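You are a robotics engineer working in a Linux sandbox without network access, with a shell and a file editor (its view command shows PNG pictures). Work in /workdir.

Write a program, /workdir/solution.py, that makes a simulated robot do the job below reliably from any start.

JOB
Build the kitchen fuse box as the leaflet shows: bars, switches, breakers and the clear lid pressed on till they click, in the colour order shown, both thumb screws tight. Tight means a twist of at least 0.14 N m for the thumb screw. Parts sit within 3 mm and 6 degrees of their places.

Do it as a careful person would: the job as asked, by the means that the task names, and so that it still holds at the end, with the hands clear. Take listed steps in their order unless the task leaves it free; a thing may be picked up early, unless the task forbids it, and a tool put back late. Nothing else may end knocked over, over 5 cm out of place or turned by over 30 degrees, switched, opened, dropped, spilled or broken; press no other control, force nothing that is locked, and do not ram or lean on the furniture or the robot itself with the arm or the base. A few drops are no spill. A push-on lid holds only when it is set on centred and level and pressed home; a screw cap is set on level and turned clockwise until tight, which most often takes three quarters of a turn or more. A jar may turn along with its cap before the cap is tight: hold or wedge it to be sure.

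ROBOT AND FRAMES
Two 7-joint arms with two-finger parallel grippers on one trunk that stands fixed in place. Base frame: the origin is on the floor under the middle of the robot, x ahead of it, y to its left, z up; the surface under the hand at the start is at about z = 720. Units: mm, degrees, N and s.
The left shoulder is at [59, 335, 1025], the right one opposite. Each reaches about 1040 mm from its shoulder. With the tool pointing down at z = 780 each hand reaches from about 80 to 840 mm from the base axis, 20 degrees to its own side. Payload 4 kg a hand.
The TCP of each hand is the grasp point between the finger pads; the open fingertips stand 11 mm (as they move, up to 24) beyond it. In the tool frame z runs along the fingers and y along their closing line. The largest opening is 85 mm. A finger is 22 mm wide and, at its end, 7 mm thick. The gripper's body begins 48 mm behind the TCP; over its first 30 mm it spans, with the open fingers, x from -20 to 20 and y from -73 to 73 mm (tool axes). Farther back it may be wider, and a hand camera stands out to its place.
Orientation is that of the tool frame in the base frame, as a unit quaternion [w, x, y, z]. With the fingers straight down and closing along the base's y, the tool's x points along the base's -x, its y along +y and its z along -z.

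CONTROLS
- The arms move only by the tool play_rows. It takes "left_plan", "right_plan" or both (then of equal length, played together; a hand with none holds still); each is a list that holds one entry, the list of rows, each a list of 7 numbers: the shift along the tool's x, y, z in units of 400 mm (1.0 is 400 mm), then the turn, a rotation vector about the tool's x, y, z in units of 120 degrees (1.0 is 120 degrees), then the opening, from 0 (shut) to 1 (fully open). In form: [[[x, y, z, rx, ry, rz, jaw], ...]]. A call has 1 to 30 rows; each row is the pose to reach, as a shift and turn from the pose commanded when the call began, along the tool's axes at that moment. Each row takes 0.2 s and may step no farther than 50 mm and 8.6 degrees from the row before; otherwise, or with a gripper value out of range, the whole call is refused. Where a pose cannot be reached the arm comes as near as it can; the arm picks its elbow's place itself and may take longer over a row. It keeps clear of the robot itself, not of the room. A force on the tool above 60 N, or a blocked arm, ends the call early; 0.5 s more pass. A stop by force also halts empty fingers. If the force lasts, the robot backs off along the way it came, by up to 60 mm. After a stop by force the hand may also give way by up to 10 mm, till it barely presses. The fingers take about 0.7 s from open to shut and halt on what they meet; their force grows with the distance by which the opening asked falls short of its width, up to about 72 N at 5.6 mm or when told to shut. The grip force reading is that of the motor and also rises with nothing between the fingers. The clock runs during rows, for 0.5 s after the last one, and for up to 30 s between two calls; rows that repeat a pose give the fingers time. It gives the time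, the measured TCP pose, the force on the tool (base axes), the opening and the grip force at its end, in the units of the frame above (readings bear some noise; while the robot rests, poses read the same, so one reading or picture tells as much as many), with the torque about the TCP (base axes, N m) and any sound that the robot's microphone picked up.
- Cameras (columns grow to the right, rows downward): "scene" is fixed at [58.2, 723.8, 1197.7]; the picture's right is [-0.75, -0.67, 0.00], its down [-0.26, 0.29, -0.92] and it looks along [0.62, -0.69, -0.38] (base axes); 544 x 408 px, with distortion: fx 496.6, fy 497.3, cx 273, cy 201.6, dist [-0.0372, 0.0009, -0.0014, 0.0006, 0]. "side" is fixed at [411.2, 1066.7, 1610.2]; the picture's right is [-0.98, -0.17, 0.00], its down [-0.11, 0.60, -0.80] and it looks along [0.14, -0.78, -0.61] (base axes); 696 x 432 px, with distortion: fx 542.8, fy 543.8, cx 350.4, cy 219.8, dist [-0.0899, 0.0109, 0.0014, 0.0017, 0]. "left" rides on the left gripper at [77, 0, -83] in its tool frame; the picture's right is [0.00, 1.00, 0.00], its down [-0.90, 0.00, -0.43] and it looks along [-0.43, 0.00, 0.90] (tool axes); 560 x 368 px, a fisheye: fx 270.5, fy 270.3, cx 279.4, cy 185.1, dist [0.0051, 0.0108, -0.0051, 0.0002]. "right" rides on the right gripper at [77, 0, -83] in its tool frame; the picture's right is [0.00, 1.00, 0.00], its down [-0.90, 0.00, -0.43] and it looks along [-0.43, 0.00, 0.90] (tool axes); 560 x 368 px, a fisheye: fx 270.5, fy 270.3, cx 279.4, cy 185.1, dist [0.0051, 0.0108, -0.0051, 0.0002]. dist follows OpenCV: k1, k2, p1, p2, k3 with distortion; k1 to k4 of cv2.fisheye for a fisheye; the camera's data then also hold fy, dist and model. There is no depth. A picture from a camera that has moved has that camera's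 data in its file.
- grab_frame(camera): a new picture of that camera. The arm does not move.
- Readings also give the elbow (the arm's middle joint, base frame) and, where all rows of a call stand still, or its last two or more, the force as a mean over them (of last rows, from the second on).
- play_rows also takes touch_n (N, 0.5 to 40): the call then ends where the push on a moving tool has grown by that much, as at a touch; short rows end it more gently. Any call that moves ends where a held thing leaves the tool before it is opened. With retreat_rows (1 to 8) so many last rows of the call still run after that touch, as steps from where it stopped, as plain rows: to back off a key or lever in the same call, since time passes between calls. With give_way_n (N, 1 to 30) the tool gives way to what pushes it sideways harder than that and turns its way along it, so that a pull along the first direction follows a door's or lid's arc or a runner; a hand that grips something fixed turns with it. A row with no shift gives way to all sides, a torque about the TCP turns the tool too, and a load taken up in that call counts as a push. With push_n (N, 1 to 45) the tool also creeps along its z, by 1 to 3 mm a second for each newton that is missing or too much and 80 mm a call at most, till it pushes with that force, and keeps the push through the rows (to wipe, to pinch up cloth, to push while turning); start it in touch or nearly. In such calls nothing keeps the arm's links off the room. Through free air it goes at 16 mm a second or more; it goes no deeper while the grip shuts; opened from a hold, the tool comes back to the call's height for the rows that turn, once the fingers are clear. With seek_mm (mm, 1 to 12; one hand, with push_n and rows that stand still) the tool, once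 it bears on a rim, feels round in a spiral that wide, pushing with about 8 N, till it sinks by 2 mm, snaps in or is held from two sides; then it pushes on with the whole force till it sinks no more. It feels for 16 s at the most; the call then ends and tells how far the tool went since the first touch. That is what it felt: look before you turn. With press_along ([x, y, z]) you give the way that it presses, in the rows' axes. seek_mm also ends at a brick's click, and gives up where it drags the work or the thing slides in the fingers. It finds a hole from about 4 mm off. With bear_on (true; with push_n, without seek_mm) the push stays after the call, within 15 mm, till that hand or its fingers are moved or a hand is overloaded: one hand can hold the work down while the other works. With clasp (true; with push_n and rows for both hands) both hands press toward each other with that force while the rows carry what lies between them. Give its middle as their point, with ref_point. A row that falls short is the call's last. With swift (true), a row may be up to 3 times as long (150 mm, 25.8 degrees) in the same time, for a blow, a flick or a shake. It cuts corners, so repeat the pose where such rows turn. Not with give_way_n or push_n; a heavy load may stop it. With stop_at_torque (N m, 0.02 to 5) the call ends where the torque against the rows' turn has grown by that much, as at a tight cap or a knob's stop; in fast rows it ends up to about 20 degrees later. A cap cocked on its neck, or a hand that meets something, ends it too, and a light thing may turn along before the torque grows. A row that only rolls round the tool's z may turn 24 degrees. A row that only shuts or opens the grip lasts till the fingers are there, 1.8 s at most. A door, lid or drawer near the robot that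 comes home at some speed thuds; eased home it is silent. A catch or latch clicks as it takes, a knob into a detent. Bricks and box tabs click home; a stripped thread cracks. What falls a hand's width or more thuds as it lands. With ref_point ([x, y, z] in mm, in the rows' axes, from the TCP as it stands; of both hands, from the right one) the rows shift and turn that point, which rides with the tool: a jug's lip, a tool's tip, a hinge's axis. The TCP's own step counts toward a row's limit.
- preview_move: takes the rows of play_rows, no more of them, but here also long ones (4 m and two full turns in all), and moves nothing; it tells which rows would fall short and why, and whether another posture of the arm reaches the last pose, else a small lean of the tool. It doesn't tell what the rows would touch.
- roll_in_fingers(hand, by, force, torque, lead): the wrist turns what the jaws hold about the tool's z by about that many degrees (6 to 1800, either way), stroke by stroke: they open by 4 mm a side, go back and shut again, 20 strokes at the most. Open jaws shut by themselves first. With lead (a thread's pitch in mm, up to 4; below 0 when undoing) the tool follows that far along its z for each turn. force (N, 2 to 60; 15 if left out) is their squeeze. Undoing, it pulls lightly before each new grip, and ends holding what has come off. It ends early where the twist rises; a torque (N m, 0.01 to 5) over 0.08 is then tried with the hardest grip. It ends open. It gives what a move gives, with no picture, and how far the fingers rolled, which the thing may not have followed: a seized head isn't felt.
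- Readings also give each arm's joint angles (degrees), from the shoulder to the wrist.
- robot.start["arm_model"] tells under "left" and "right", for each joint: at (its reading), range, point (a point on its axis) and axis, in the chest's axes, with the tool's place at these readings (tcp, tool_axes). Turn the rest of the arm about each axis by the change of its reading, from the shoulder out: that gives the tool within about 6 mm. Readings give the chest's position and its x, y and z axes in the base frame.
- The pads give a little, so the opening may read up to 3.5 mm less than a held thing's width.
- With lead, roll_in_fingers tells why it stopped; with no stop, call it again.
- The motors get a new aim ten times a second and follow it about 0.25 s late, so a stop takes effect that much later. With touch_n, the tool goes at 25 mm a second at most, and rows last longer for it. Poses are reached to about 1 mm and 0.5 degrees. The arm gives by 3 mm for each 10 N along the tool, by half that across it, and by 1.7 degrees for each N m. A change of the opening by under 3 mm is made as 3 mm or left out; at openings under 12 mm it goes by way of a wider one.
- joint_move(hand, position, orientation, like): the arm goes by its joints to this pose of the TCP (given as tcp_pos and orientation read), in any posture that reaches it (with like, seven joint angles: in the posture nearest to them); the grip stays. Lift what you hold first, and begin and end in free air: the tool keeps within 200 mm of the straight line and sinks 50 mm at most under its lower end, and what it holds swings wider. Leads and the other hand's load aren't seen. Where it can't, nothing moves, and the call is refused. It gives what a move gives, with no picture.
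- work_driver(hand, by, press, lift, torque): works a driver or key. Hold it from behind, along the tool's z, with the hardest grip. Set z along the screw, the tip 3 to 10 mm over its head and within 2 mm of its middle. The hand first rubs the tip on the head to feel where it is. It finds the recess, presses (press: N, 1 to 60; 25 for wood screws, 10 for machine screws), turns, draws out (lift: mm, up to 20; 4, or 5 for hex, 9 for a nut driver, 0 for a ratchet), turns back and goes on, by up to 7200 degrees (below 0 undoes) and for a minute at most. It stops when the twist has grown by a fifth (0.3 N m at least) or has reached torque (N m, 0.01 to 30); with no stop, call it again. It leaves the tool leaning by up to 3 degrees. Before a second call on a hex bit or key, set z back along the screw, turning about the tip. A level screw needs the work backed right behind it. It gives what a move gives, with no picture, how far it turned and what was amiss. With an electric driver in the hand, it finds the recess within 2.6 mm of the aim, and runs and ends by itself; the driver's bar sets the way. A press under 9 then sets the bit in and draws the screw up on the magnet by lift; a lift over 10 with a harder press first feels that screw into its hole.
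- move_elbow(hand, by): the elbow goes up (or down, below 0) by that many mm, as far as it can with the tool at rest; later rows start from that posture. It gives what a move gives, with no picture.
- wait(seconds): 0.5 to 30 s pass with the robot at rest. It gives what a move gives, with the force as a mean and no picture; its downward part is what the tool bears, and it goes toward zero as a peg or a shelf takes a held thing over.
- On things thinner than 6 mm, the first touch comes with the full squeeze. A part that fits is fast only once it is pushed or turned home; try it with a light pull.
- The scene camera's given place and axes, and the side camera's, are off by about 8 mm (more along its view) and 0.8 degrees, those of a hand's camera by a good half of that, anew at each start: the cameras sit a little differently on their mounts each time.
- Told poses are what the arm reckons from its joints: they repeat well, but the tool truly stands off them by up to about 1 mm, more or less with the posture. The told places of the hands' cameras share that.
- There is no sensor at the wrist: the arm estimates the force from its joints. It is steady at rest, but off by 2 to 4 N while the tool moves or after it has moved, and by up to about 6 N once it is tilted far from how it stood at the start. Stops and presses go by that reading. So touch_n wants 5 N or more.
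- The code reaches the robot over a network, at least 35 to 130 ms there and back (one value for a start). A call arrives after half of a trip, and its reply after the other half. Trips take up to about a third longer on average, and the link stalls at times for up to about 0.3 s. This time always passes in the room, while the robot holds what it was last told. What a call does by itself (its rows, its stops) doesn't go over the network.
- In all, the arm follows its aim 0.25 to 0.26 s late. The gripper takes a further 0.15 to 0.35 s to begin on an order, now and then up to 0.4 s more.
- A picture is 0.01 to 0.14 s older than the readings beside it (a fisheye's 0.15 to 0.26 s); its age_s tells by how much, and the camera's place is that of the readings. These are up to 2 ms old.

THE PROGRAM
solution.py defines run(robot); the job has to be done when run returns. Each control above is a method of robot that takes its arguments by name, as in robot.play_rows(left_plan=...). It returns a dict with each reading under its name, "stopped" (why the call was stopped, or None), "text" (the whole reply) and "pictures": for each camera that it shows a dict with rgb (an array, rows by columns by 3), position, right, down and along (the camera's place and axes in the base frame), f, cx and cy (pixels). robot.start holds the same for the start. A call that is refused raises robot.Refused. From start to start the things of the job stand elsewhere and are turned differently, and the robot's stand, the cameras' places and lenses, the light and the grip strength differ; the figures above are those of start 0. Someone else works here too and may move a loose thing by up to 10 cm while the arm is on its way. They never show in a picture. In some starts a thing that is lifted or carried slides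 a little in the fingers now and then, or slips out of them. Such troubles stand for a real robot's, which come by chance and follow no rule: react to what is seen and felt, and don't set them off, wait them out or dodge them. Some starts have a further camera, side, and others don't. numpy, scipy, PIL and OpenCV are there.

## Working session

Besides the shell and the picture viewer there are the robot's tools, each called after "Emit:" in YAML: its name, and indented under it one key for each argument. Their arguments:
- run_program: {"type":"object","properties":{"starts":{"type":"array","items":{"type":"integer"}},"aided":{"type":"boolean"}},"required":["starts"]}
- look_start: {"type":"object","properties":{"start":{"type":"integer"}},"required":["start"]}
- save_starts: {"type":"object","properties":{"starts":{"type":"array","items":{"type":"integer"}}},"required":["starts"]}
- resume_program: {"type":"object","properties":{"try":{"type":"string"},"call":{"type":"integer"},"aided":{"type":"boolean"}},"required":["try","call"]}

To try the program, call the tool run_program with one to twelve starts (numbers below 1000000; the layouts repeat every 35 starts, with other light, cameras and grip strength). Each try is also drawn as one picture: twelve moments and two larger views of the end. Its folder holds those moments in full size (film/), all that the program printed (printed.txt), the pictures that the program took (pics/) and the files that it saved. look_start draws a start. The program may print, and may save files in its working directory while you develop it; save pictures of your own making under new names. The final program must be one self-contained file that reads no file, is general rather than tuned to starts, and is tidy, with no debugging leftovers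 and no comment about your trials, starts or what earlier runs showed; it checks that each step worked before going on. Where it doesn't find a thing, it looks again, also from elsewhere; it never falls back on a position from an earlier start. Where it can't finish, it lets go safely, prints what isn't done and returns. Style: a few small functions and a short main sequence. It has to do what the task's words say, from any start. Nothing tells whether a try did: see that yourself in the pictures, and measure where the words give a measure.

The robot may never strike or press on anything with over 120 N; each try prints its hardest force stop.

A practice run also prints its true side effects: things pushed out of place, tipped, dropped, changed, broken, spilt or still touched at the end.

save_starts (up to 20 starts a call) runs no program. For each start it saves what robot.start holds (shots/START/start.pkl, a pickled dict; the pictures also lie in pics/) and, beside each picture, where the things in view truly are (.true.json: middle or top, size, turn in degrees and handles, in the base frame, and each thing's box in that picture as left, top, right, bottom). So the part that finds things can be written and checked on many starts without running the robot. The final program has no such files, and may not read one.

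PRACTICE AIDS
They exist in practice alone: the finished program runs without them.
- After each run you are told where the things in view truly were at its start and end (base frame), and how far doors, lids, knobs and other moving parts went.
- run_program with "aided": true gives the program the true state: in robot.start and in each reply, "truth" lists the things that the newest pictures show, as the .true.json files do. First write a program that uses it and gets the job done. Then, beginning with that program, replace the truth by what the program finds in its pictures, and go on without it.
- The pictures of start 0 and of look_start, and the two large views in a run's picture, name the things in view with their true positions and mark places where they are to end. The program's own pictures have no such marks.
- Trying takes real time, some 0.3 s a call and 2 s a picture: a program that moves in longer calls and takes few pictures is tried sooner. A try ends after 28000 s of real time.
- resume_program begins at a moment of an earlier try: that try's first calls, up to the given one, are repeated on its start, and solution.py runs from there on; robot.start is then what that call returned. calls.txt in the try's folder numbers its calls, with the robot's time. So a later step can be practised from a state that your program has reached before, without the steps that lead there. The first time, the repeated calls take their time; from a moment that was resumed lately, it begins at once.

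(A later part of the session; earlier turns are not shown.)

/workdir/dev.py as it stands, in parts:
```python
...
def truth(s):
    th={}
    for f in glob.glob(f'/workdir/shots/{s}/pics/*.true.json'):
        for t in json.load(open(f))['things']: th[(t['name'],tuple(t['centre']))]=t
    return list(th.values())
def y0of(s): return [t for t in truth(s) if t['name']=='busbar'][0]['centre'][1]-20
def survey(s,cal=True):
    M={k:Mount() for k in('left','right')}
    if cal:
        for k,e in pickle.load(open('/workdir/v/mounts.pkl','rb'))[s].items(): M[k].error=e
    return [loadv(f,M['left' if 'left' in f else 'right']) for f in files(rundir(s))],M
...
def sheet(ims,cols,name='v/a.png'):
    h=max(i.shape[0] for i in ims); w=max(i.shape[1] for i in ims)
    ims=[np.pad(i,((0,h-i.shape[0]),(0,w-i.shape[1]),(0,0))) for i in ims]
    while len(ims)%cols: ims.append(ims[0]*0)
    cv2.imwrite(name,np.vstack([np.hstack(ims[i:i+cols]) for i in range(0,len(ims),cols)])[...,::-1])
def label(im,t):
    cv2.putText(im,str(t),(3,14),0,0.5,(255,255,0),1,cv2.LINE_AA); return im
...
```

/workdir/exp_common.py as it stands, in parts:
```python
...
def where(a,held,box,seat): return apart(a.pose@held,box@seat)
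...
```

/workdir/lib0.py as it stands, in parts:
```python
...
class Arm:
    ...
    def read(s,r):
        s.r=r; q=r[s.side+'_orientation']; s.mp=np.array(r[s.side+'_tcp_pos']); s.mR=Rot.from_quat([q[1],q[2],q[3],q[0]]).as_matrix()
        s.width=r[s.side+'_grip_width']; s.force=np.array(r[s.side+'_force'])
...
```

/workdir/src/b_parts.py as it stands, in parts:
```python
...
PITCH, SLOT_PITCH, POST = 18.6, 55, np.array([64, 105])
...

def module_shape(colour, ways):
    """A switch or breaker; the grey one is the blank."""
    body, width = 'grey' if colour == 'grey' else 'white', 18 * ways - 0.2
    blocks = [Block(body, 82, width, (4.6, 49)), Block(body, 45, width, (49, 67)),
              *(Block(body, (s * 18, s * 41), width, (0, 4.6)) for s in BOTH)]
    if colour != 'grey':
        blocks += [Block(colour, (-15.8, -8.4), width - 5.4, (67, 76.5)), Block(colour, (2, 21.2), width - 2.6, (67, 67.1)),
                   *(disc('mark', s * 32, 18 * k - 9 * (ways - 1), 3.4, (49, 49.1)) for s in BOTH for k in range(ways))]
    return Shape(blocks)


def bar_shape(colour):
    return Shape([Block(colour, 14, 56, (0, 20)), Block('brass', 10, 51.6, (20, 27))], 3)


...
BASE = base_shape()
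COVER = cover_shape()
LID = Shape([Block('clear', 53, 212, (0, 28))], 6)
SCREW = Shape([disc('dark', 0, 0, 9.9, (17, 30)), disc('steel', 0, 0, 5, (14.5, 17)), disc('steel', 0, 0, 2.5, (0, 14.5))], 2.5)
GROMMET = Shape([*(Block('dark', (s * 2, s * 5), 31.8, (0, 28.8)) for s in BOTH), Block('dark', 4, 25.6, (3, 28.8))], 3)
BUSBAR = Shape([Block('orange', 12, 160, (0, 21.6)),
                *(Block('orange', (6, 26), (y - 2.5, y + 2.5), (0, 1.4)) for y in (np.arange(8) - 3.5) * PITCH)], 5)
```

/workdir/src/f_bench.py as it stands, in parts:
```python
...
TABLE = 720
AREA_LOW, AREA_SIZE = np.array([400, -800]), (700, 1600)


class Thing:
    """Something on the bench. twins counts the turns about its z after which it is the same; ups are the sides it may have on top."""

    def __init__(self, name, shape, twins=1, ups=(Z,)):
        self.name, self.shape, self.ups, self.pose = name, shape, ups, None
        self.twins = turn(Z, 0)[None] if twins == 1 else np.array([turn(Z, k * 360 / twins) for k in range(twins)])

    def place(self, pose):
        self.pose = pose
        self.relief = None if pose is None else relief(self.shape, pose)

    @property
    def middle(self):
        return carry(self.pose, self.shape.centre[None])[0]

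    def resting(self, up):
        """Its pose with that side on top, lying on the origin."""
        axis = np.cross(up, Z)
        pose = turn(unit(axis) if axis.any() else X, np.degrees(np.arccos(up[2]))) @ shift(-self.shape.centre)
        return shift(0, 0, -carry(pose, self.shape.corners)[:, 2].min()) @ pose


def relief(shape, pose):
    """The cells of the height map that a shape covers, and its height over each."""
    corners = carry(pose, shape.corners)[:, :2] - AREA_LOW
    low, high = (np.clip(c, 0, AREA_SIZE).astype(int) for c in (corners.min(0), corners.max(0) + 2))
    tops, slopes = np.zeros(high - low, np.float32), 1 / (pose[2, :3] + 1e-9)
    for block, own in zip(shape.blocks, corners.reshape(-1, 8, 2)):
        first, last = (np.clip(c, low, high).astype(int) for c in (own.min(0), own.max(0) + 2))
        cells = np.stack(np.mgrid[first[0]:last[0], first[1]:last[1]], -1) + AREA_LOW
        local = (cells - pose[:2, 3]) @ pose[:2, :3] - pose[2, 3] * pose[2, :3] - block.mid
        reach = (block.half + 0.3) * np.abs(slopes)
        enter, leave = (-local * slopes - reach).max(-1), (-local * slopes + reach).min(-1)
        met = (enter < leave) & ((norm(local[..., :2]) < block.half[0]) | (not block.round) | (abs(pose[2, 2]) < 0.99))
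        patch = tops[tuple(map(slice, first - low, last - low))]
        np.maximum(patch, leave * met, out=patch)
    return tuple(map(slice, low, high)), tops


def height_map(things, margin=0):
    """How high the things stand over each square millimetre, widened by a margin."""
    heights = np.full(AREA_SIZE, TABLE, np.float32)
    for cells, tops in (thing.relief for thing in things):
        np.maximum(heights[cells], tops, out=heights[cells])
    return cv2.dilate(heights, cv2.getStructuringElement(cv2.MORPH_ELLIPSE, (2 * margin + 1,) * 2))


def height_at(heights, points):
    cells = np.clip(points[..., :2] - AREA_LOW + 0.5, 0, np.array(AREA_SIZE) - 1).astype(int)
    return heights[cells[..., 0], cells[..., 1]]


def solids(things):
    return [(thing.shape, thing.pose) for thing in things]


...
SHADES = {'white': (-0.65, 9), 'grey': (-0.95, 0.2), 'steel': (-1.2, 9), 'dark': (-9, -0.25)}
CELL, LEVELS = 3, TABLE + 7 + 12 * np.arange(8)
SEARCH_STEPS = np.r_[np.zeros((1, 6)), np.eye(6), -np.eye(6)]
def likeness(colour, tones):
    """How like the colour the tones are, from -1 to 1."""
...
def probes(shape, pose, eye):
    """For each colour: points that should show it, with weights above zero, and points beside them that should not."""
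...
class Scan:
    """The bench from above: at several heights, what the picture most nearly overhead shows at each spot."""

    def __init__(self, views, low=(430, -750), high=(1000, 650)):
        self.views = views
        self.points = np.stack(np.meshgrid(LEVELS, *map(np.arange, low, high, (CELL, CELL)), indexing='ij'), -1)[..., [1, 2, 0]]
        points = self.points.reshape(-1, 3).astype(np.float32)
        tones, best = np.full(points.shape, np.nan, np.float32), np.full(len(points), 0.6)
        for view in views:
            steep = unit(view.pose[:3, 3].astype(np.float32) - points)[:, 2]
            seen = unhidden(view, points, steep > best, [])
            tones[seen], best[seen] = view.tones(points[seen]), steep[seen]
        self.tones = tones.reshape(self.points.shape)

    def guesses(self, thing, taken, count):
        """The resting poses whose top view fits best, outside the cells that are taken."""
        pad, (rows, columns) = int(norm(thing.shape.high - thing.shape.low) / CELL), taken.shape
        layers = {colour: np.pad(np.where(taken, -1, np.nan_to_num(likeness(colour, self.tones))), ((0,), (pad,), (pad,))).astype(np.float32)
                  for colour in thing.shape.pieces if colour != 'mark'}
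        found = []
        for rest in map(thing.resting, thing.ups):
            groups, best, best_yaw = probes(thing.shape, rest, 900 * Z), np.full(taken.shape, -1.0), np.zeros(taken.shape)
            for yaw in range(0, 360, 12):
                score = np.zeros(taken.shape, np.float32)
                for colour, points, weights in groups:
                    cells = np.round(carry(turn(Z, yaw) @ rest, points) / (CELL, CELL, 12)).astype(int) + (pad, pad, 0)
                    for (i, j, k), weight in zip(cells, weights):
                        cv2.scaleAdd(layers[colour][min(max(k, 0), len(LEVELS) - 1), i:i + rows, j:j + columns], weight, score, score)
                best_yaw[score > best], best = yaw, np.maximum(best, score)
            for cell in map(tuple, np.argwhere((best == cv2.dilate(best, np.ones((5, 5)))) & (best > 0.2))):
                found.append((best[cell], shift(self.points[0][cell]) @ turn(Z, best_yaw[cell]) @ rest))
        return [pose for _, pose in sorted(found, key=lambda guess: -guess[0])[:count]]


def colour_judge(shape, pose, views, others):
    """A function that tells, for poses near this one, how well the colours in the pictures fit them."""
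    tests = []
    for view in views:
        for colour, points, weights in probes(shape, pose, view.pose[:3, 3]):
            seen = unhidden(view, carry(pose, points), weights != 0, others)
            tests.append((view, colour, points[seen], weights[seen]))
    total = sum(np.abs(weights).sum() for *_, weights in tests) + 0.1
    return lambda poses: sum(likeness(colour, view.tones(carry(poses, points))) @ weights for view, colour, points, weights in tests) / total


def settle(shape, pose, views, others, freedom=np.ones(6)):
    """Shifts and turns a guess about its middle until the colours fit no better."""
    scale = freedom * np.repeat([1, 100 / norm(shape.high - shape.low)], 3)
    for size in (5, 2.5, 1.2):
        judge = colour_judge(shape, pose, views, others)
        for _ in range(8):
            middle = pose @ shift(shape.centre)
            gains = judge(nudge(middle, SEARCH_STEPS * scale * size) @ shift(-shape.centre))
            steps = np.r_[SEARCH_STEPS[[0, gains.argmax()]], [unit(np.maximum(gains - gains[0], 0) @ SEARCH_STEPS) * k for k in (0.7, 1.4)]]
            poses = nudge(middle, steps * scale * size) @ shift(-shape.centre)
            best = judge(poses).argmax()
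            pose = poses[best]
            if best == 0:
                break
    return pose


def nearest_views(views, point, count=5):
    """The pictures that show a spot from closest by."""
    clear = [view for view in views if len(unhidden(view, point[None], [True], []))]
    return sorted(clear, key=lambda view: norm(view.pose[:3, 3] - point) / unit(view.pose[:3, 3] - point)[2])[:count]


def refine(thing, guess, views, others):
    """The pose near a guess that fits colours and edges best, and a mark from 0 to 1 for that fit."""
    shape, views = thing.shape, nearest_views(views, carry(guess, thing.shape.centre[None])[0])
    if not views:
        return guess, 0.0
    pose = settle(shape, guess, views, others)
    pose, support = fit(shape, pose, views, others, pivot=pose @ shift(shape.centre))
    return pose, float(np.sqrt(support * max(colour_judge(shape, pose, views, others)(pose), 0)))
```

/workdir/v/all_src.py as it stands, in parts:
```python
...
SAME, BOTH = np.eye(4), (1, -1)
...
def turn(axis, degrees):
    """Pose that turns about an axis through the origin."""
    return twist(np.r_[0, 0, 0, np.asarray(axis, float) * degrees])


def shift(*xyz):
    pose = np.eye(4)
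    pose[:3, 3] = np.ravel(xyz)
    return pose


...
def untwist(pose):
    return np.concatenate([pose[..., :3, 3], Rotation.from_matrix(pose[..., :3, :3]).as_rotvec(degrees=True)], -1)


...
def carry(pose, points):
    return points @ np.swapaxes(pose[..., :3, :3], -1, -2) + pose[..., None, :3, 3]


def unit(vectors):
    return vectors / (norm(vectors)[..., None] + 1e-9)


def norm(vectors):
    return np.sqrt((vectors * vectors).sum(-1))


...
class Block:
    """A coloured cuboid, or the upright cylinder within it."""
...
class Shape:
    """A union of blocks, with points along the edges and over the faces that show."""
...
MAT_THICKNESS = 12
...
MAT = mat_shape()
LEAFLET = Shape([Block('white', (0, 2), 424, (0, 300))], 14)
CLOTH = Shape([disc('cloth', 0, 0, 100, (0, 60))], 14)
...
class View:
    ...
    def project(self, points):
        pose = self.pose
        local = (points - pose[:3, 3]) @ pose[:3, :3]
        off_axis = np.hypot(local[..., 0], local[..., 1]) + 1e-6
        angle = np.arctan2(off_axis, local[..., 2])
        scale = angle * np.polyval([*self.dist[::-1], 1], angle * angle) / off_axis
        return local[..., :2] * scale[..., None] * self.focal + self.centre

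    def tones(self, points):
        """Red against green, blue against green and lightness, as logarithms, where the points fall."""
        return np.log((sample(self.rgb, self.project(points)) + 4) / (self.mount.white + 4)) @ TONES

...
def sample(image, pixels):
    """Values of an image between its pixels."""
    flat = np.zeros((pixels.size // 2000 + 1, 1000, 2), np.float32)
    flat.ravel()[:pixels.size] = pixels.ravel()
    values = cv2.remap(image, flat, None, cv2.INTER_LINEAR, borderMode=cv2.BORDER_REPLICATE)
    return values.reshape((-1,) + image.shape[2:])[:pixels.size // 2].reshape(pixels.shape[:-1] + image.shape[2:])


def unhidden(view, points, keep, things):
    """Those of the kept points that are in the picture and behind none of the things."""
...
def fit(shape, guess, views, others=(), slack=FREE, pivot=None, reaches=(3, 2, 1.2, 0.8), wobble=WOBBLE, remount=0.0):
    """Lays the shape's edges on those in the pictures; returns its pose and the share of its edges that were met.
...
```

View /workdir/v/a.png

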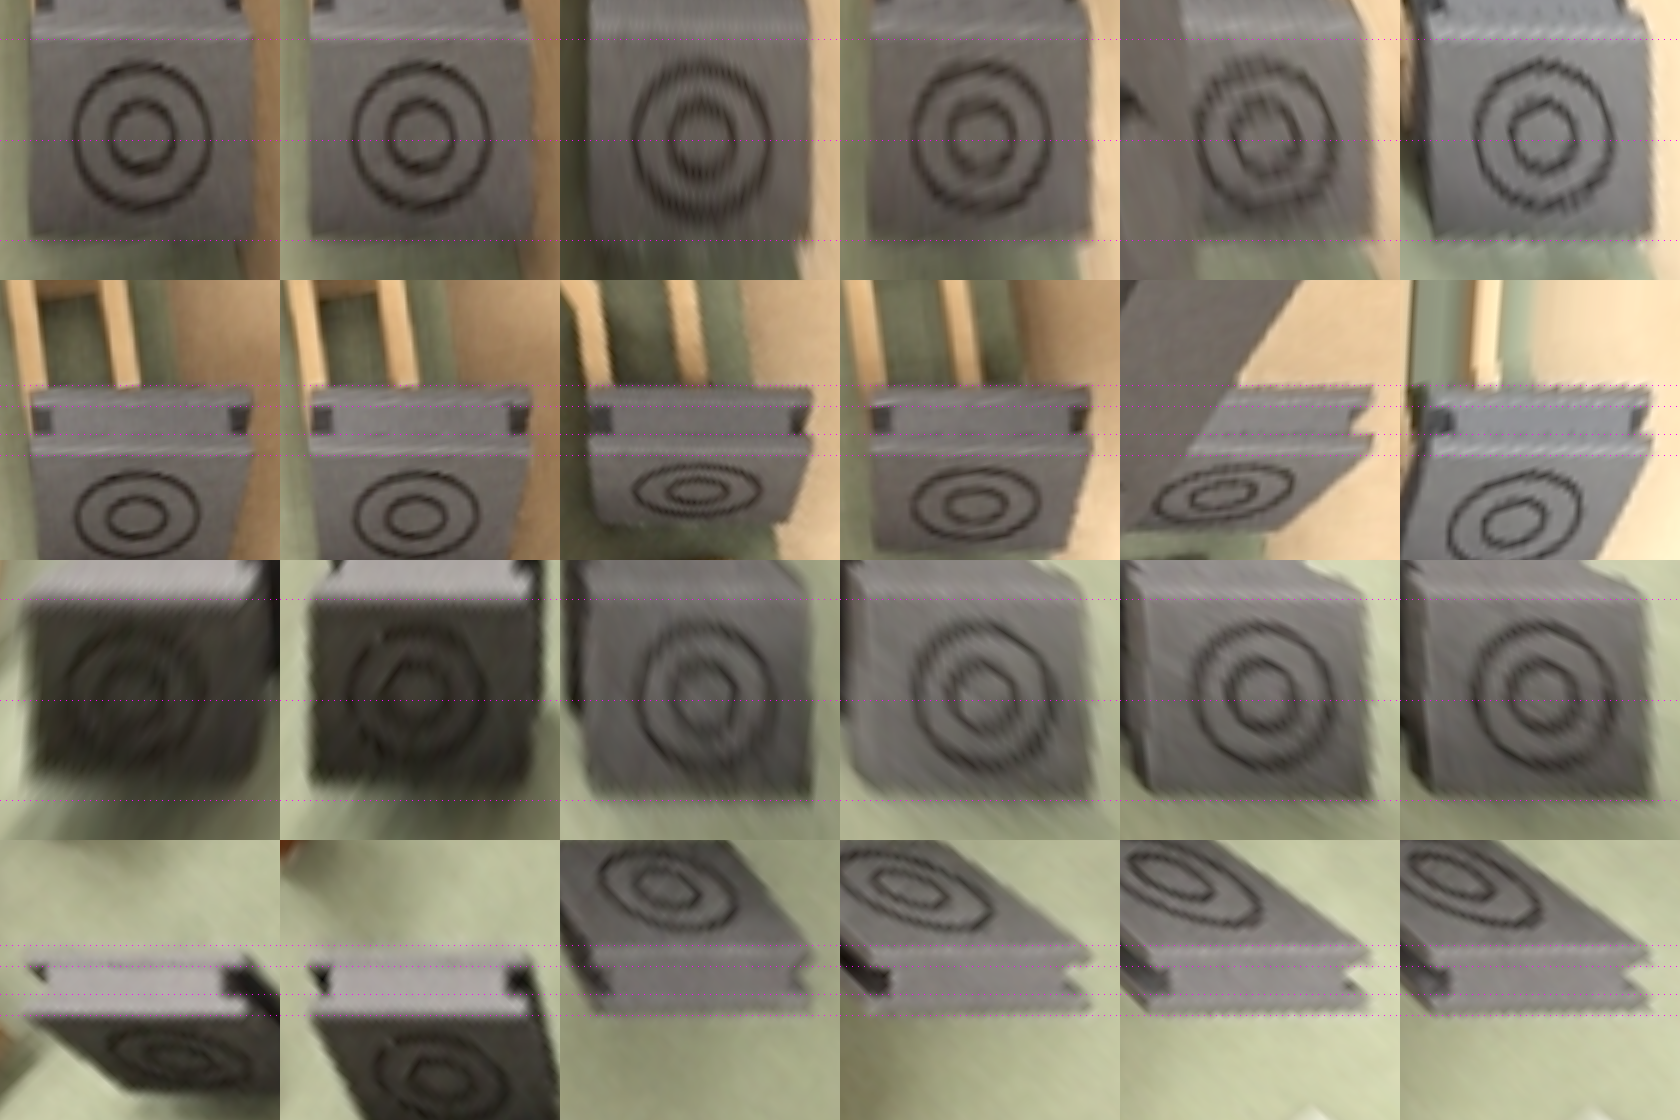

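```bash
cd /workdir; python3 -c "
exec(open('dev.py').read())
import collections
D=collections.defaultdict(list)
for s in range(35):
    y0=y0of(s)
    for t in truth(s):
        if t['tilt']>2: D[t['name']].append((s,int(t['centre'][0]-707),int(t['centre'][1]-y0),int(t['centre'][2]),int(t['yaw']),t['tilt']))
for k,v in D.items(): print(k,len(v),v)
print([(s,t['centre'][0]-707,t['centre'][1]-y0of(s),t['yaw']) for s in range(35) for t in truth(s) if t['name']=='fuse box cover' and abs(t['yaw']+90)>1])
print([(s,t['name'][:5],int(t['centre'][0]-707),int(t['centre'][1]-y0of(s)),int(t['yaw'])) for s in range(35) for t in truth(s) if ('blank' in t['name'] or 'leak' in t['name'] or 'breaker' in t['name'] or 'main' in t['name'] or 'busbar' in t['name']) and t['tilt']<=2 and abs(t['yaw']+90)>1])
"
```

```text
blue neutral bar 27 [(0, -191, -203, 737, 44, 76), (2, -132, -211, 739, -169, 90), (3, -166, -217, 739, 27, 90), (4, -182, -179, 739, -118, 90), (6, -150, -196, 739, 111, 90), (8, -169, -258, 739, -40, 90), (9, -191, -218, 737, -28, 100), (10, -146, -208, 739, -142, 90), (11, -177, -211, 739, 90, 90), (13, -117, -262, 739, 88, 90), (14, -114, -214, 739, 5, 90), (16, -140, -199, 739, -154, 90), (17, -167, -242, 739, -146, 90), (18, -137, -254, 739, 62, 90), (19, -173, -229, 739, -46, 90), (20, -160, -202, 739, 107, 90), (21, -179, -248, 739, 177, 90), (22, -142, -195, 739, -33, 90), (23, -162, -270, 739, -14, 90), (24, -181, -196, 739, -142, 90), (26, -92, -213, 739, -173, 90), (27, -188, -207, 738, 158, 82), (28, -142, -263, 739, -125, 90), (30, -157, -250, 739, 101, 90), (32, -182, -150, 739, -85, 90), (33, -198, -162, 732, 92, 66), (34, -154, -252, 739, 119, 90)]
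green earth bar 33 [(0, 120, -318, 727, 100, 90), (1, -188, -309, 738, -170, 94), (2, -153, -300, 739, 93, 90), (3, -168, -305, 739, -2, 90), (4, -175, -328, 739, -102, 90), (5, -177, -413, 739, 111, 90), (6, -142, -297, 739, -68, 90), (7, -168, -413, 739, 135, 90), (8, -123, -345, 739, -86, 90), (9, -122, -429, 731, -178, 67), (10, -190, -338, 737, 58, 70), (11, -172, -291, 739, 100, 90), (12, -115, -295, 739, 145, 90), (13, -168, -309, 739, -14, 90), (14, -160, -281, 739, -1, 90), (15, -95, -409, 739, -6, 90), (16, -170, -414, 739, 149, 90), (17, -145, -410, 739, 82, 90), (19, -179, -316, 739, 14, 90), (20, -184, -383, 739, -130, 90), (21, -160, -358, 739, 153, 90), (22, -41, -294, 739, -162, 90), (23, -159, -378, 739, 51, 90), (24, -178, -351, 739, 71, 90), (25, -141, -387, 739, -158, 90), (26, -188, -379, 738, 113, 63), (28, -143, -364, 739, -150, 90), (29, -189, -304, 738, 16, 84), (30, -42, -408, 739, 174, 90), (31, -141, -356, 739, -79, 90), (32, -176, -297, 739, -137, 90), (33, -197, -379, 732, -90, 126), (34, -30, -428, 731, -178, 67)]
cable grommet 21 [(2, -202, 158, 725, -79, 90), (3, -214, 105, 725, 45, 90), (12, -232, 280, 725, 134, 90), (12, -214, -110, 725, 83, 90), (13, -214, -58, 725, -88, 90), (15, -210, -246, 725, -66, 90), (15, -203, -38, 725, 105, 90), (16, -216, -6, 725, -93, 90), (17, -210, 159, 725, -59, 90), (18, -201, 222, 725, 85, 90), (19, -198, 279, 731, 89, 117), (19, -213, 56, 725, -92, 90), (20, -204, 136, 725, -103, 90), (21, -209, -73, 725, 94, 90), (21, -204, 225, 725, -72, 90), (25, -199, -214, 725, 90, 90), (26, -199, 85, 725, -90, 90), (26, -219, 214, 725, -115, 90), (27, -199, 23, 725, 90, 90), (29, -220, 92, 725, 116, 90), (29, -213, -29, 725, 112, 90)]
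blank module 14 [(2, -171, -410, 741, -103, 90), (3, -201, -383, 737, -180, 102), (6, -199, -390, 738, -180, 103), (8, 123, -322, 736, 0, 77), (16, 126, -385, 736, 0, 100), (18, -178, -394, 741, -159, 90), (20, 0, -332, 741, 72, 90), (22, -9, -428, 738, -90, 105), (24, 92, -327, 741, -13, 90), (25, 123, -331, 737, 0, 96), (27, 126, -317, 736, -2, 77), (32, 113, -333, 738, 0, 103), (33, 128, -353, 736, 0, 99), (34, -181, -350, 741, -179, 90)]
earth leakage switch 14 [(3, -65, -321, 750, -74, 90), (4, -184, -408, 750, -109, 90), (8, -188, -392, 750, -166, 90), (9, -174, -319, 750, -157, 90), (11, -68, -306, 750, 43, 90), (12, 135, -408, 744, 0, 99), (14, -161, -409, 750, -99, 90), (17, -88, -325, 750, -85, 90), (20, -166, -303, 750, -164, 90), (22, -183, -393, 750, -142, 90), (26, -81, -317, 750, 77, 90), (29, -148, -415, 750, -106, 90), (31, -54, -297, 750, 75, 90), (33, -149, -290, 750, -81, 90)]
fuse box cover 3 [(10, 42, 342, 747, -4, 4), (22, 79, 347, 747, -171, 4), (26, 33, 338, 748, -179, 4)]
thumb screw 1 [(18, 113, -81, 730, 4, 90)]
[(9, 41.0, 305.0, 104.0), (10, 42.0, 342.0, -4.0), (22, 79.0, 347.0, -171.0), (26, 33.0, 338.0, -179.0), (28, 34.0, 292.0, -80.0), (31, 26.0, 290.0, 180.0)]
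[(23, 'blank', 113, -280, -180)]
```

```bash
cd /workdir
python3 - <<'E'
s=open('src/f_bench.py').read()
a=s.index('class Thing:'); b=s.index('def relief(')
s=s[:a]+'''class Thing:
    """Something on the bench.

    seat is its place in the finished box, grips are blocks with the axis across which the fingers may take them,
    twins counts the turns about its z after which it is the same, and ups are the sides that it may have on top.
    """

    def __init__(self, name, shape, seat=None, grips=(), twins=1, ups=(Z,)):
        self.name, self.shape, self.seat, self.grips, self.ups = name, shape, seat, grips, ups
        self.twins = np.array([turn(Z, k * 360 / twins) for k in range(twins)])
        self.pose, self.fitted = None, False

    def place(self, pose):
        self.pose, self.relief = pose, relief(self.shape, pose)

    @property
    def middle(self):
        return middle_of(self.shape, self.pose)[:3, 3]

    def resting(self, up):
        """Its pose with that side on top, lying on the origin."""
        axis = np.cross(up, Z)
        pose = turn(unit(axis) if axis.any() else X, np.degrees(np.arccos(up[2]))) @ shift(-self.shape.centre)
        return shift(0, 0, -carry(pose, self.shape.corners)[:, 2].min()) @ pose


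def middle_of(shape, pose):
    return pose @ shift(shape.centre)


'''+s[b:]
a=s.index('    def guesses('); b=s.index('def colour_judge')
s=s[:a]+'''    def guesses(self, thing, heights, count=8):
        """The resting poses whose top view fits best, where nothing known stands high."""
        ground = height_at(heights, self.points[0])
        taken, pad = ground > TABLE + 25, int(norm(thing.shape.high - thing.shape.low) / CELL)
        layers = {colour: np.pad(np.where(taken, -0.5, np.nan_to_num(likeness(colour, self.tones))), ((0,), (pad,), (pad,))).astype(np.float32)
                  for colour in thing.shape.pieces if colour != 'mark'}
        found, (rows, columns) = [], taken.shape
        for rest in map(thing.resting, thing.ups):
            groups, best, best_yaw = probes(thing.shape, rest, 900 * Z), np.full(taken.shape, -1.0), np.zeros(taken.shape)
            for yaw in range(0, 360, 12):
                score = np.zeros(taken.shape, np.float32)
                for colour, points, weights in groups:
                    cells = np.round(carry(turn(Z, yaw) @ rest, points) / (CELL, CELL, 12)).astype(int) + (pad, pad, 0)
                    for (i, j, k), weight in zip(cells, weights):
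                        cv2.scaleAdd(layers[colour][min(max(k, 0), len(LEVELS) - 1), i:i + rows, j:j + columns], weight, score, score)
                best_yaw[score > best], best = yaw, np.maximum(best, score)
            for cell in map(tuple, np.argwhere((best == cv2.dilate(best, np.ones((5, 5)))) & (best > 0.15) & ~taken)):
                found.append((best[cell], shift(*self.points[0][cell][:2], ground[cell]) @ turn(Z, best_yaw[cell]) @ rest))
        return [pose for _, pose in sorted(found, key=lambda guess: -guess[0])[:count]]


'''+s[b:]
a=s.index('def refine(')
s=s[:a]+'''def refine(shape, guess, views, others):
    """The pose near a guess that fits colours and edges best, and a mark from 0 to 1 for that fit."""
    views = nearest_views(views, middle_of(shape, guess)[:3, 3])
    if not views:
        return guess, 0.0
    pose = settle(shape, guess, views, others)
    pose, support = fit(shape, pose, views, others, pivot=middle_of(shape, pose))
    return pose, float(np.sqrt(support * max(colour_judge(shape, pose, views, others)(pose), 0)))


def rests_on(heights, shape, pose):
    """Whether a shape at this pose neither floats nor sticks in something else."""
    points = carry(pose, shape.face)
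    gaps = points[:, 2] - height_at(heights, points)
    return np.mean(gaps < -5) < 0.2 and gaps.min() < 8


def find(things, views, known, low=BENCH_LOW, high=BENCH_HIGH):
    """Places those of the things that the pictures show, the best fits first."""
    scan, known = Scan(views, low, high), list(known)
    for least in (0.55, 0.42, 0.3):
        heights, missing = height_map(known), [thing for thing in things if thing.pose is None]
        fits = [(shape, *refine(shape, guess, views, solids(known)))
                for shape, thing in {thing.shape: thing for thing in missing}.items() for guess in scan.guesses(thing, heights)]
        for shape, pose, mark in sorted(fits, key=lambda found: -found[2]):
            thing = next((thing for thing in missing if thing.shape is shape and thing.pose is None), None)
            if thing and mark > least and rests_on(height_map(known), shape, pose):
                thing.place(pose)
                thing.mark = mark
                known.append(thing)
'''
s=s.replace("def __init__(self, views, low=(430, -750), high=(1000, 650)):\n        self.views = views\n","def __init__(self, views, low, high):\n")
s=s.replace("AREA_LOW, AREA_SIZE = np.array([400, -800]), (700, 1600)","AREA_LOW, AREA_SIZE = np.array([400, -800]), (700, 1600)\nBENCH_LOW, BENCH_HIGH = np.array([450, -750]), np.array([1000, 650])")
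s=s.replace("middle = pose @ shift(shape.centre)\n","middle = middle_of(shape, pose)\n")
open('src/f_bench.py','w').write(s)
E
cat > src/g_kit.py <<'E'


# ---------------------------------------------------------------- the leaflet's steps

RAIL = (('main switch', 'red', 2), ('earth leakage switch', 'yellow', 2), ('purple breaker', 'purple', 1), ('blue breaker', 'blue', 1),
        ('black breaker', 'dark', 1), ('black breaker', 'dark', 1), ('orange breaker', 'orange', 1), ('green breaker', 'green', 1),
        ('blank module', 'grey', 1))


def rail_modules():
    """The switches, the breakers and the blank, from right to left."""
    start = -5.5 * PITCH
    for name, colour, ways in RAIL:
        width, blank = 18 * ways - 0.2, colour == 'grey'
        grips = [(Block('', 45, width, (49, 67)), X), (Block('', 45, width, (10, 67)), Y), (Block('', 82, width, (10, 49)), Y),
                 *((Block('', (s * 23, s * 41), width, (0, 49)), Z) for s in BOTH)]
        seat = shift(0, start + ways * PITCH / 2, 5.9)
        yield Thing(name, module_shape(colour, ways), seat, grips, 1 + blank, (Z, X, Y) if blank else (Z, X, -X, Y, -Y))
        start += ways * PITCH


def kit_parts():
    """All parts in the order in which they go in."""
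    rubber, plastic = Block('', 10, 31.8, (0, 28.8)), Block('', 14, 56, (0, 20))
    return [*(Thing('grommet', GROMMET, shift(83.5, k * SLOT_PITCH, 10.6), [(rubber, X), (rubber, Y)], 2, (Z, X)) for k in (1, 0, -1)),
            *(Thing(f'{colour} bar', bar_shape(colour), shift(56, y, 3), [(plastic, X), (plastic, Y)], 2, (Z, X, -Z))
              for colour, y in (('blue', 42), ('green', -42))),
            Thing('busbar', BUSBAR, shift(-53, 1.5 * PITCH, 3), [(Block('', 12, 160, (2, 21.6)), X)], 1, (Z, -X)),
            *rail_modules(),
            Thing('cover', COVER, shift(0, 0, 40.5), [(Block('', (40.5, 52.5), 109, (18.8, 33)), X)]),
            *(Thing('thumb screw', SCREW, shift(*s * POST, 44.1), [(Block('', 19.8, 6, (17, 30)), X)], 24, (Z, X, -Z)) for s in (-1, 1)),
            Thing('clear lid', LID, shift(0, 0, 60.5), [(Block('', 53, 212, (0, 28)), X)], 2)]
E
sed -i 's/^def module_shape/@functools.cache\ndef module_shape/' src/b_parts.py
cat > t12.py <<'E'
exec(open('/workdir/dev.py').read())
def white(vs,box):
    for m in {v.mount for v in vs}:
        P=carry(box,BASE.face); c=[sample(v.rgb,v.project(P[unhidden(v,P,(BASE.face_colour=='white')&((unit(v.pose[:3,3]-P)*BASE.face_out).sum(1)>.5),[(BASE,box)])])) for v in vs if v.mount is m]
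        m.white=np.median(np.vstack(c),0)
if __name__=='__main__':
  for s in map(int,sys.argv[1:]):
    vs,M=survey(s,cal=False); y0=y0of(s); t=time.time()
    base=Thing('base',BASE); scan=Scan(vs,BENCH_LOW,BENCH_HIGH); H=height_map([])+12
    G=scan.guesses(base,H); R=[refine(BASE,g,vs,[]) for g in G]
    print(s,[(tuple((untwist(p)[[0,1,5]]-(707,y0,0)).round().astype(int).tolist()),round(m,2)) for p,m in sorted(R,key=lambda r:-r[1])[:3]],round(time.time()-t,1))
E
python3 t12.py 0 1 2 3 4 5 6 7 8 9 10 11
```

```text
0 [((2, 1, 0), 0.42), ((3, 23, 0), 0.24), ((-2, -1, 180), 0.2)] 10.4
1 [((1, 0, 0), 0.45), ((0, 20, 1), 0.22), ((-18, -2, 0), 0.22)] 10.9
2 [((1, -1, 0), 0.39), ((1, 19, -1), 0.22), ((19, -2, 0), 0.18)] 10.0
3 [((1, 4, 0), 0.55), ((1, 22, 0), 0.28), ((1, -20, -180), 0.21)] 8.7
4 [((1, 2, 0), 0.57), ((1, 20, 0), 0.29), ((18, 2, 0), 0.23)] 9.9
5 [((-3, 0, 0), 0.4), ((-3, 1, 0), 0.39), ((-3, -17, 0), 0.22)] 9.8
6 [((1, 4, 0), 0.4), ((2, 3, 180), 0.25), ((18, 5, 0), 0.21)] 9.2
7 [((2, -4, 0), 0.51), ((1, 15, 0), 0.26), ((19, -7, 0), 0.2)] 8.9
8 [((11, 12, 0), 0.34), ((11, 12, 0), 0.34), ((-5, 2, 0), 0.32)] 9.1
9 [((4, 1, 0), 0.42), ((3, 1, 0), 0.42), ((4, 2, 0), 0.42)] 9.5
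10 [((4, -2, 0), 0.47), ((3, -3, 1), 0.45), ((4, 18, 1), 0.26)] 9.6
11 [((0, 0, 0), 0.53), ((0, 0, 0), 0.53), ((-1, -20, 0), 0.28)] 9.0
```

```bash
cd /workdir; cat > t13.py <<'E'
exec(open('/workdir/t12.py').read().split("if __name__")[0])
NAME={'grommet':'cable grommet','blue bar':'blue neutral bar','green bar':'green earth bar','cover':'fuse box cover'}
def detect(s):
    vs,M=survey(s); y0=y0of(s); box,q=fit(BASE,shift(707,y0,732),vs); white(vs,box)
    known=[Thing('mat',MAT),Thing('base',BASE)]
    for k in known: k.place(box)
    things=kit_parts()+[Thing('leaflet',LEAFLET,ups=(unit(np.array([-.5,0,.866])),)),Thing('cloth',CLOTH)]
    t=time.time(); find(things,vs,known,(450,y0-700),(1000,y0+520)); return vs,box,known,things,time.time()-t
if __name__=='__main__':
  for s in map(int,sys.argv[1:]):
    vs,box,known,things,t=detect(s); T=truth(s); out=[]
    for th in things:
        if th.pose is None: out.append(th.name+':MISSING'); continue
        c=[t for t in T if t['name']==NAME.get(th.name,th.name)]
        if c and th.name!='thumb screw':
            t0=min(c,key=lambda t:norm(th.middle-t['centre'])); d=norm(th.middle-t0['centre']); tilt=np.degrees(np.arccos(th.pose[2,2]))
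            if d>3.5 or abs(tilt-t0['tilt'])>6 or th.mark<.5: out.append(f"{th.name}:d{d:.0f} tilt{tilt:.0f}/{t0['tilt']} m{th.mark:.2f}")
        else: out.append(f"{th.name[:7]}{tuple((th.middle-box[:3,3]).round().astype(int).tolist())} t{np.degrees(np.arccos(th.pose[2,2])):.0f} m{th.mark:.2f}")
    print(s,'%.0fs'%t,' | '.join(out),flush=True)
    pickle.dump((box,[th.pose for th in things]),open(f'v/det{s}.pkl','wb'))
E
(python3 t13.py 0 1 2 3 > v/l1.txt & python3 t13.py 4 5 9 10 > v/l2.txt; wait); cat v/l1.txt v/l2.txt
```

```text
0 63s green bar:d6 tilt88/90 m0.61 | earth leakage switch:MISSING | blue breaker:d214 tilt102/0 m0.32 | blank module:MISSING | thumb s(-154, -145, 15) t1 m0.75 | thumb s(-155, -85, 15) t2 m0.72 | clear l(-158, 318, 15) t1 m0.56 | leaflet:MISSING | cloth(-87, -543, 16) t1 m0.37
1 53s blue bar:MISSING | blue breaker:MISSING | blank module:d356 tilt94/0 m0.42 | thumb s(-155, -86, 16) t3 m0.66 | thumb s(-123, -151, 10) t90 m0.66 | clear l(-139, 284, 18) t3 m0.66 | leaflet(-22, 86, 132) t33 m0.34 | cloth(-80, -566, 14) t4 m0.34
2 59s earth leakage switch:MISSING | blue breaker:d202 tilt86/0 m0.31 | thumb s(-154, -144, 16) t1 m0.68 | thumb s(-108, -121, 10) t92 m0.62 | clear l(-140, 283, 18) t3 m0.63 | leaflet:MISSING | cloth(-87, -549, 16) t2 m0.34
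3 44s blue breaker:d205 tilt87/0 m0.40 | thumb s(-155, -119, 10) t92 m0.64 | thumb s(129, -70, -2) t93 m0.50 | clear l(-139, 283, 17) t4 m0.63 | leaflet:MISSING | cloth(-72, -547, 23) t2 m0.33
4 53s blue breaker:MISSING | blank module:d356 tilt96/0 m0.37 | thumb s(-132, -99, 10) t91 m0.61 | thumb s(114, 35, -2) t93 m0.54 | clear l(-175, 263, 16) t3 m0.67 | leaflet(-28, 76, 140) t29 m0.31 | cloth(-78, -554, 23) t1 m0.35
5 64s blue bar:d182 tilt85/0 m0.30 | earth leakage switch:MISSING | blue breaker:MISSING | blank module:MISSING | thumb s(-155, -85, 15) t2 m0.70 | thumb s(-131, -165, 10) t90 m0.61 | clear l(-140, 285, 16) t2 m0.63 | leaflet(-13, 45, 135) t30 m0.34 | cloth(-105, -551, 21) t2 m0.37
9 51s grommet:d4 tilt1/0 m0.60 | grommet:d2 tilt8/0 m0.60 | green bar:d1 tilt71/67 m0.47 | blue breaker:d200 tilt75/0 m0.33 | thumb s(-154, -85, 15) t1 m0.63 | thumb s(-110, -137, 11) t92 m0.61 | clear l(-175, 274, 15) t4 m0.51 | leaflet(215, -81, 120) t31 m0.74 | cloth:MISSING
10 51s earth leakage switch:MISSING | blue breaker:MISSING | blank module:d346 tilt96/0 m0.55 | thumb s(-154, -85, 15) t1 m0.68 | thumb s(-154, -145, 15) t0 m0.68 | clear l(-140, 284, 15) t1 m0.59 | leaflet:MISSING | cloth(-86, -547, 17) t3 m0.38
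```

```bash
cd /workdir; python3 - <<'E'
s=open('src/f_bench.py').read()
s=s.replace('''    def __init__(self, views, low, high):
        self.points = np.stack(np.meshgrid(LEVELS, *map(np.arange, low, high, (CELL, CELL)), indexing='ij'), -1)[..., [1, 2, 0]]
''','''    def __init__(self, views, heights, low, high):
        self.points = np.stack(np.meshgrid(LEVELS, *map(np.arange, low, high, (CELL, CELL)), indexing='ij'), -1)[..., [1, 2, 0]]
        self.points[..., 2] += np.minimum(height_at(heights, self.points), TABLE + MAT_THICKNESS).astype(int)
''').replace("CELL, LEVELS = 3, TABLE + 7 + 12 * np.arange(8)","CELL, LEVELS = 3, 12 * np.arange(8)")
s=s.replace("scan, known = Scan(views, low, high), list(known)","scan, known = Scan(views, height_map(known), low, high), list(known)")
open('src/f_bench.py','w').write(s)
E
cat > t14.py <<'E'
exec(open('/workdir/t13.py').read().split("if __name__=='__main__':\n  for s in map(int,sys.argv[1:]):\n    vs,box")[0])
ims=[]
for s in map(int,sys.argv[1:]):
    vs,M=survey(s); y0=y0of(s); box,q=fit(BASE,shift(707,y0,732),vs); white(vs,box)
    known=[Thing('mat',MAT),Thing('base',BASE)]
    for k in known: k.place(box)
    sc=Scan(vs,height_map(known),(450,y0-700),(1000,y0+520))
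    for c,l in (('white',1),('white',6),('grey',5),('blue',6),('blue',2),('yellow',6)):
        im=(np.nan_to_num(likeness(c,sc.tones[l]))*127+128)[::-1,::-1].astype(np.uint8); ims.append(label(cv2.resize(np.dstack([im]*3),None,fx=1.5,fy=1.5,interpolation=0),f'{s} {c} {l}'))
sheet(ims,3)
E
python3 t14.py 0 5
```

```text
(no output)
```

View /workdir/v/a.png

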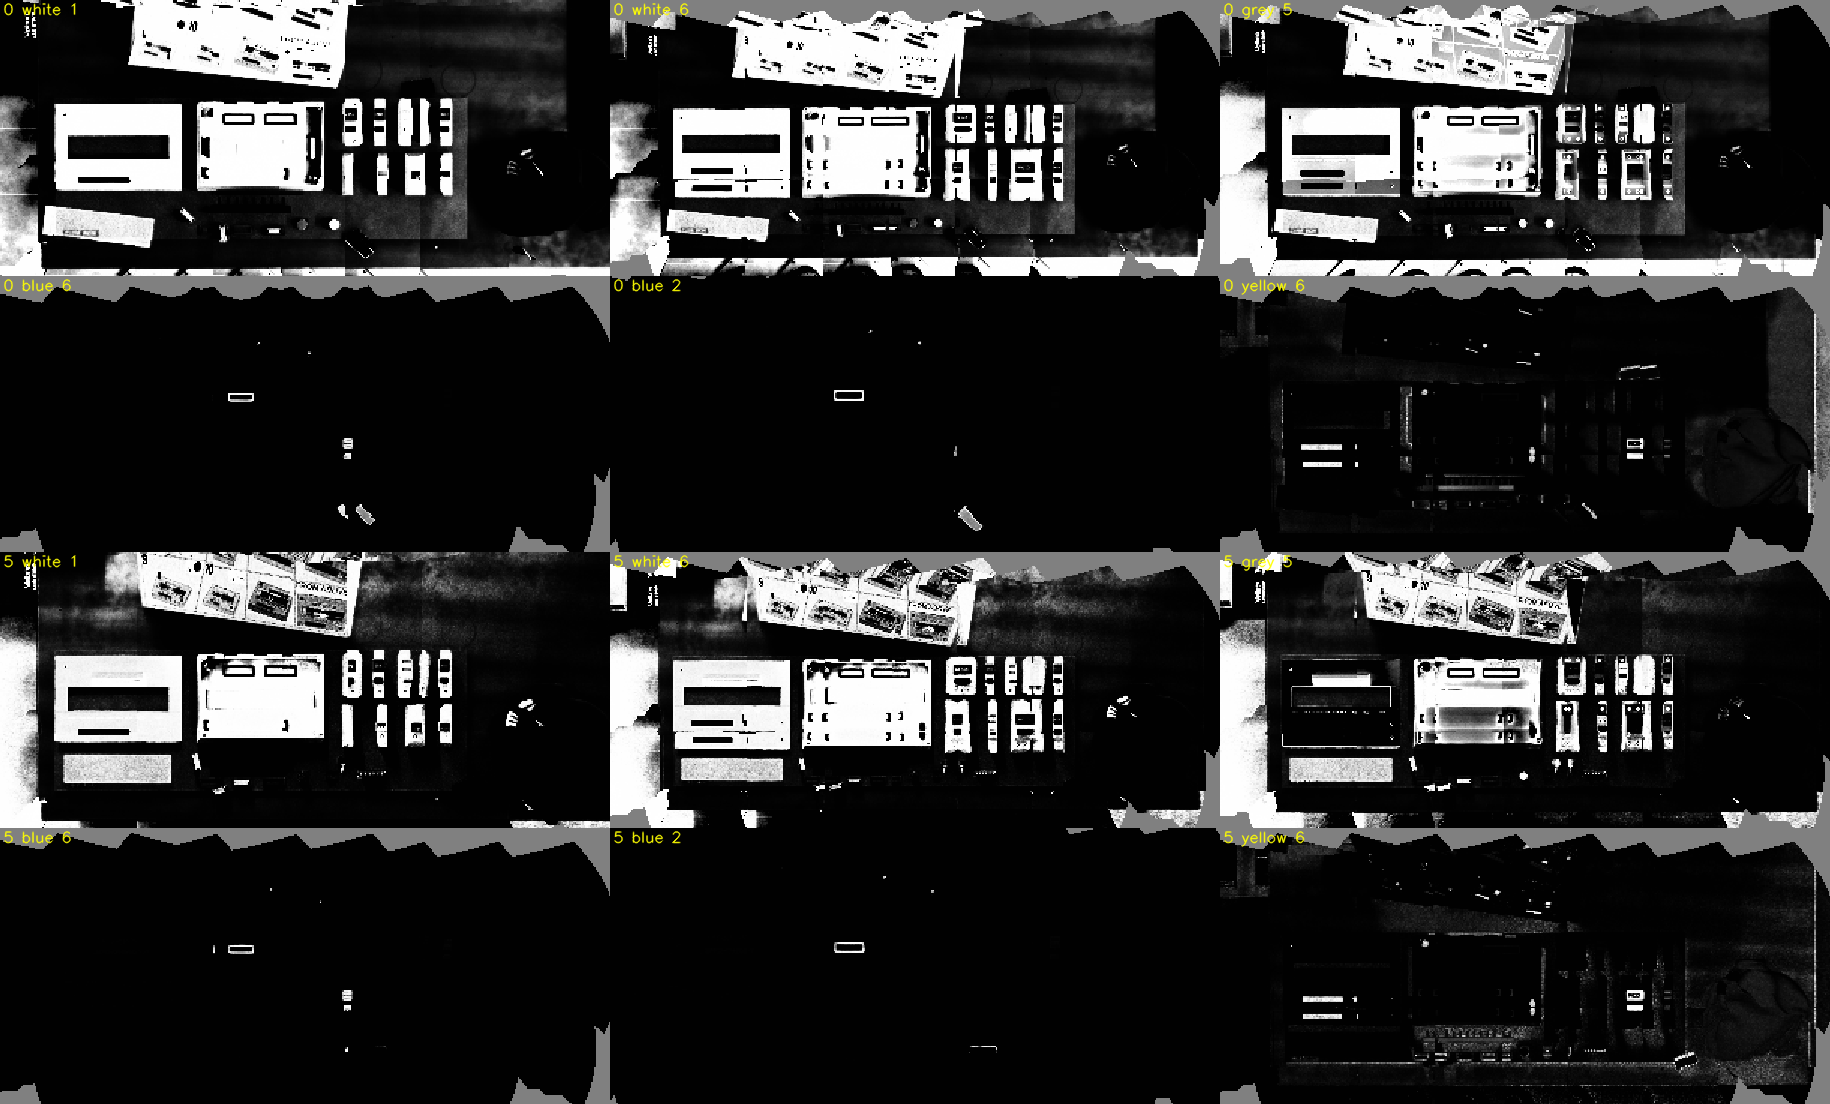

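```bash
cd /workdir; python3 - <<'E'
s=open('src/f_bench.py').read()
s=s.replace('''            for cell in map(tuple, np.argwhere((best == cv2.dilate(best, np.ones((5, 5)))) & (best > 0.15) & ~taken)):
                found.append((best[cell], shift(*self.points[0][cell][:2], ground[cell]) @ turn(Z, best_yaw[cell]) @ rest))
        return [pose for _, pose in sorted(found, key=lambda guess: -guess[0])[:count]]
''','''            peaks = np.argwhere((best == cv2.dilate(best, np.ones((7, 7)))) & (best > 0.15) & ~taken)
            found += [shift(*self.points[0][cell][:2], ground[cell]) @ turn(Z, best_yaw[cell]) @ rest
                      for cell in sorted(map(tuple, peaks), key=lambda cell: -best[cell])[:count]]
        return found
''').replace("count=8)","count=4)").replace("np.array([1000, 650])","np.array([1050, 650])")
s=s.replace("np.round(carry(turn(Z, yaw) @ rest, points) / (CELL, CELL, 12)).astype(int)","np.round((carry(turn(Z, yaw) @ rest, points) - Z) / (CELL, CELL, 12)).astype(int)")
open('src/f_bench.py','w').write(s)
s=open('t13.py').read()
s=s.replace("Thing('base',BASE)]","Thing('base',Shape([Block('white',170,250,(0,40))],0))]").replace("(1000,y0+520)","(1050,y0+520)")
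open('t13.py','w').write(s)
E
(python3 t13.py 0 1 2 3 > v/l1.txt & python3 t13.py 4 5 9 10 > v/l2.txt; wait); cat v/l1.txt v/l2.txt
```

```text
0 59s thumb s(-154, -145, 15) t1 m0.75 | thumb s(-155, -85, 15) t3 m0.72 | clear l(-158, 318, 15) t1 m0.57 | leaflet:MISSING | cloth(-87, -539, 22) t10 m0.38
1 58s blue bar:MISSING | thumb s(-155, -86, 16) t3 m0.66 | thumb s(-123, -151, 10) t90 m0.66 | clear l(-139, 284, 18) t3 m0.66 | leaflet(-93, 185, 134) t30 m0.33 | cloth(-81, -557, 28) t3 m0.37
2 55s thumb s(-154, -144, 16) t1 m0.68 | thumb s(-108, -121, 10) t91 m0.62 | clear l(-140, 283, 18) t3 m0.62 | leaflet:MISSING | cloth(-89, -555, 15) t1 m0.37
3 51s thumb s(-155, -119, 10) t92 m0.64 | thumb s(129, -70, -2) t93 m0.51 | clear l(-139, 283, 17) t4 m0.62 | leaflet:MISSING | cloth(-73, -549, 28) t6 m0.32
4 56s blank module:MISSING | thumb s(-132, -99, 10) t91 m0.61 | thumb s(113, 35, -2) t92 m0.54 | clear l(-175, 263, 16) t3 m0.67 | leaflet:MISSING | cloth(-75, -527, 30) t6 m0.32
5 71s blue bar:d182 tilt85/0 m0.30 | blank module:MISSING | thumb s(-155, -85, 15) t2 m0.70 | thumb s(-131, -165, 10) t90 m0.61 | clear l(-140, 284, 16) t3 m0.61 | leaflet:MISSING | cloth(-80, -557, 20) t1 m0.36
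9 57s grommet:d4 tilt1/0 m0.60 | grommet:d2 tilt8/0 m0.60 | green bar:d1 tilt71/67 m0.48 | thumb s(-154, -85, 15) t1 m0.63 | thumb s(-110, -137, 11) t92 m0.61 | clear l(-175, 274, 15) t4 m0.52 | leaflet(217, -80, 117) t31 m0.68 | cloth(-76, -552, 20) t2 m0.33
10 53s blank module:d717 tilt80/0 m0.30 | thumb s(-154, -145, 15) t1 m0.69 | thumb s(-154, -85, 15) t2 m0.69 | clear l(-140, 284, 15) t1 m0.55 | leaflet:MISSING | cloth(-89, -547, 22) t1 m0.37
```

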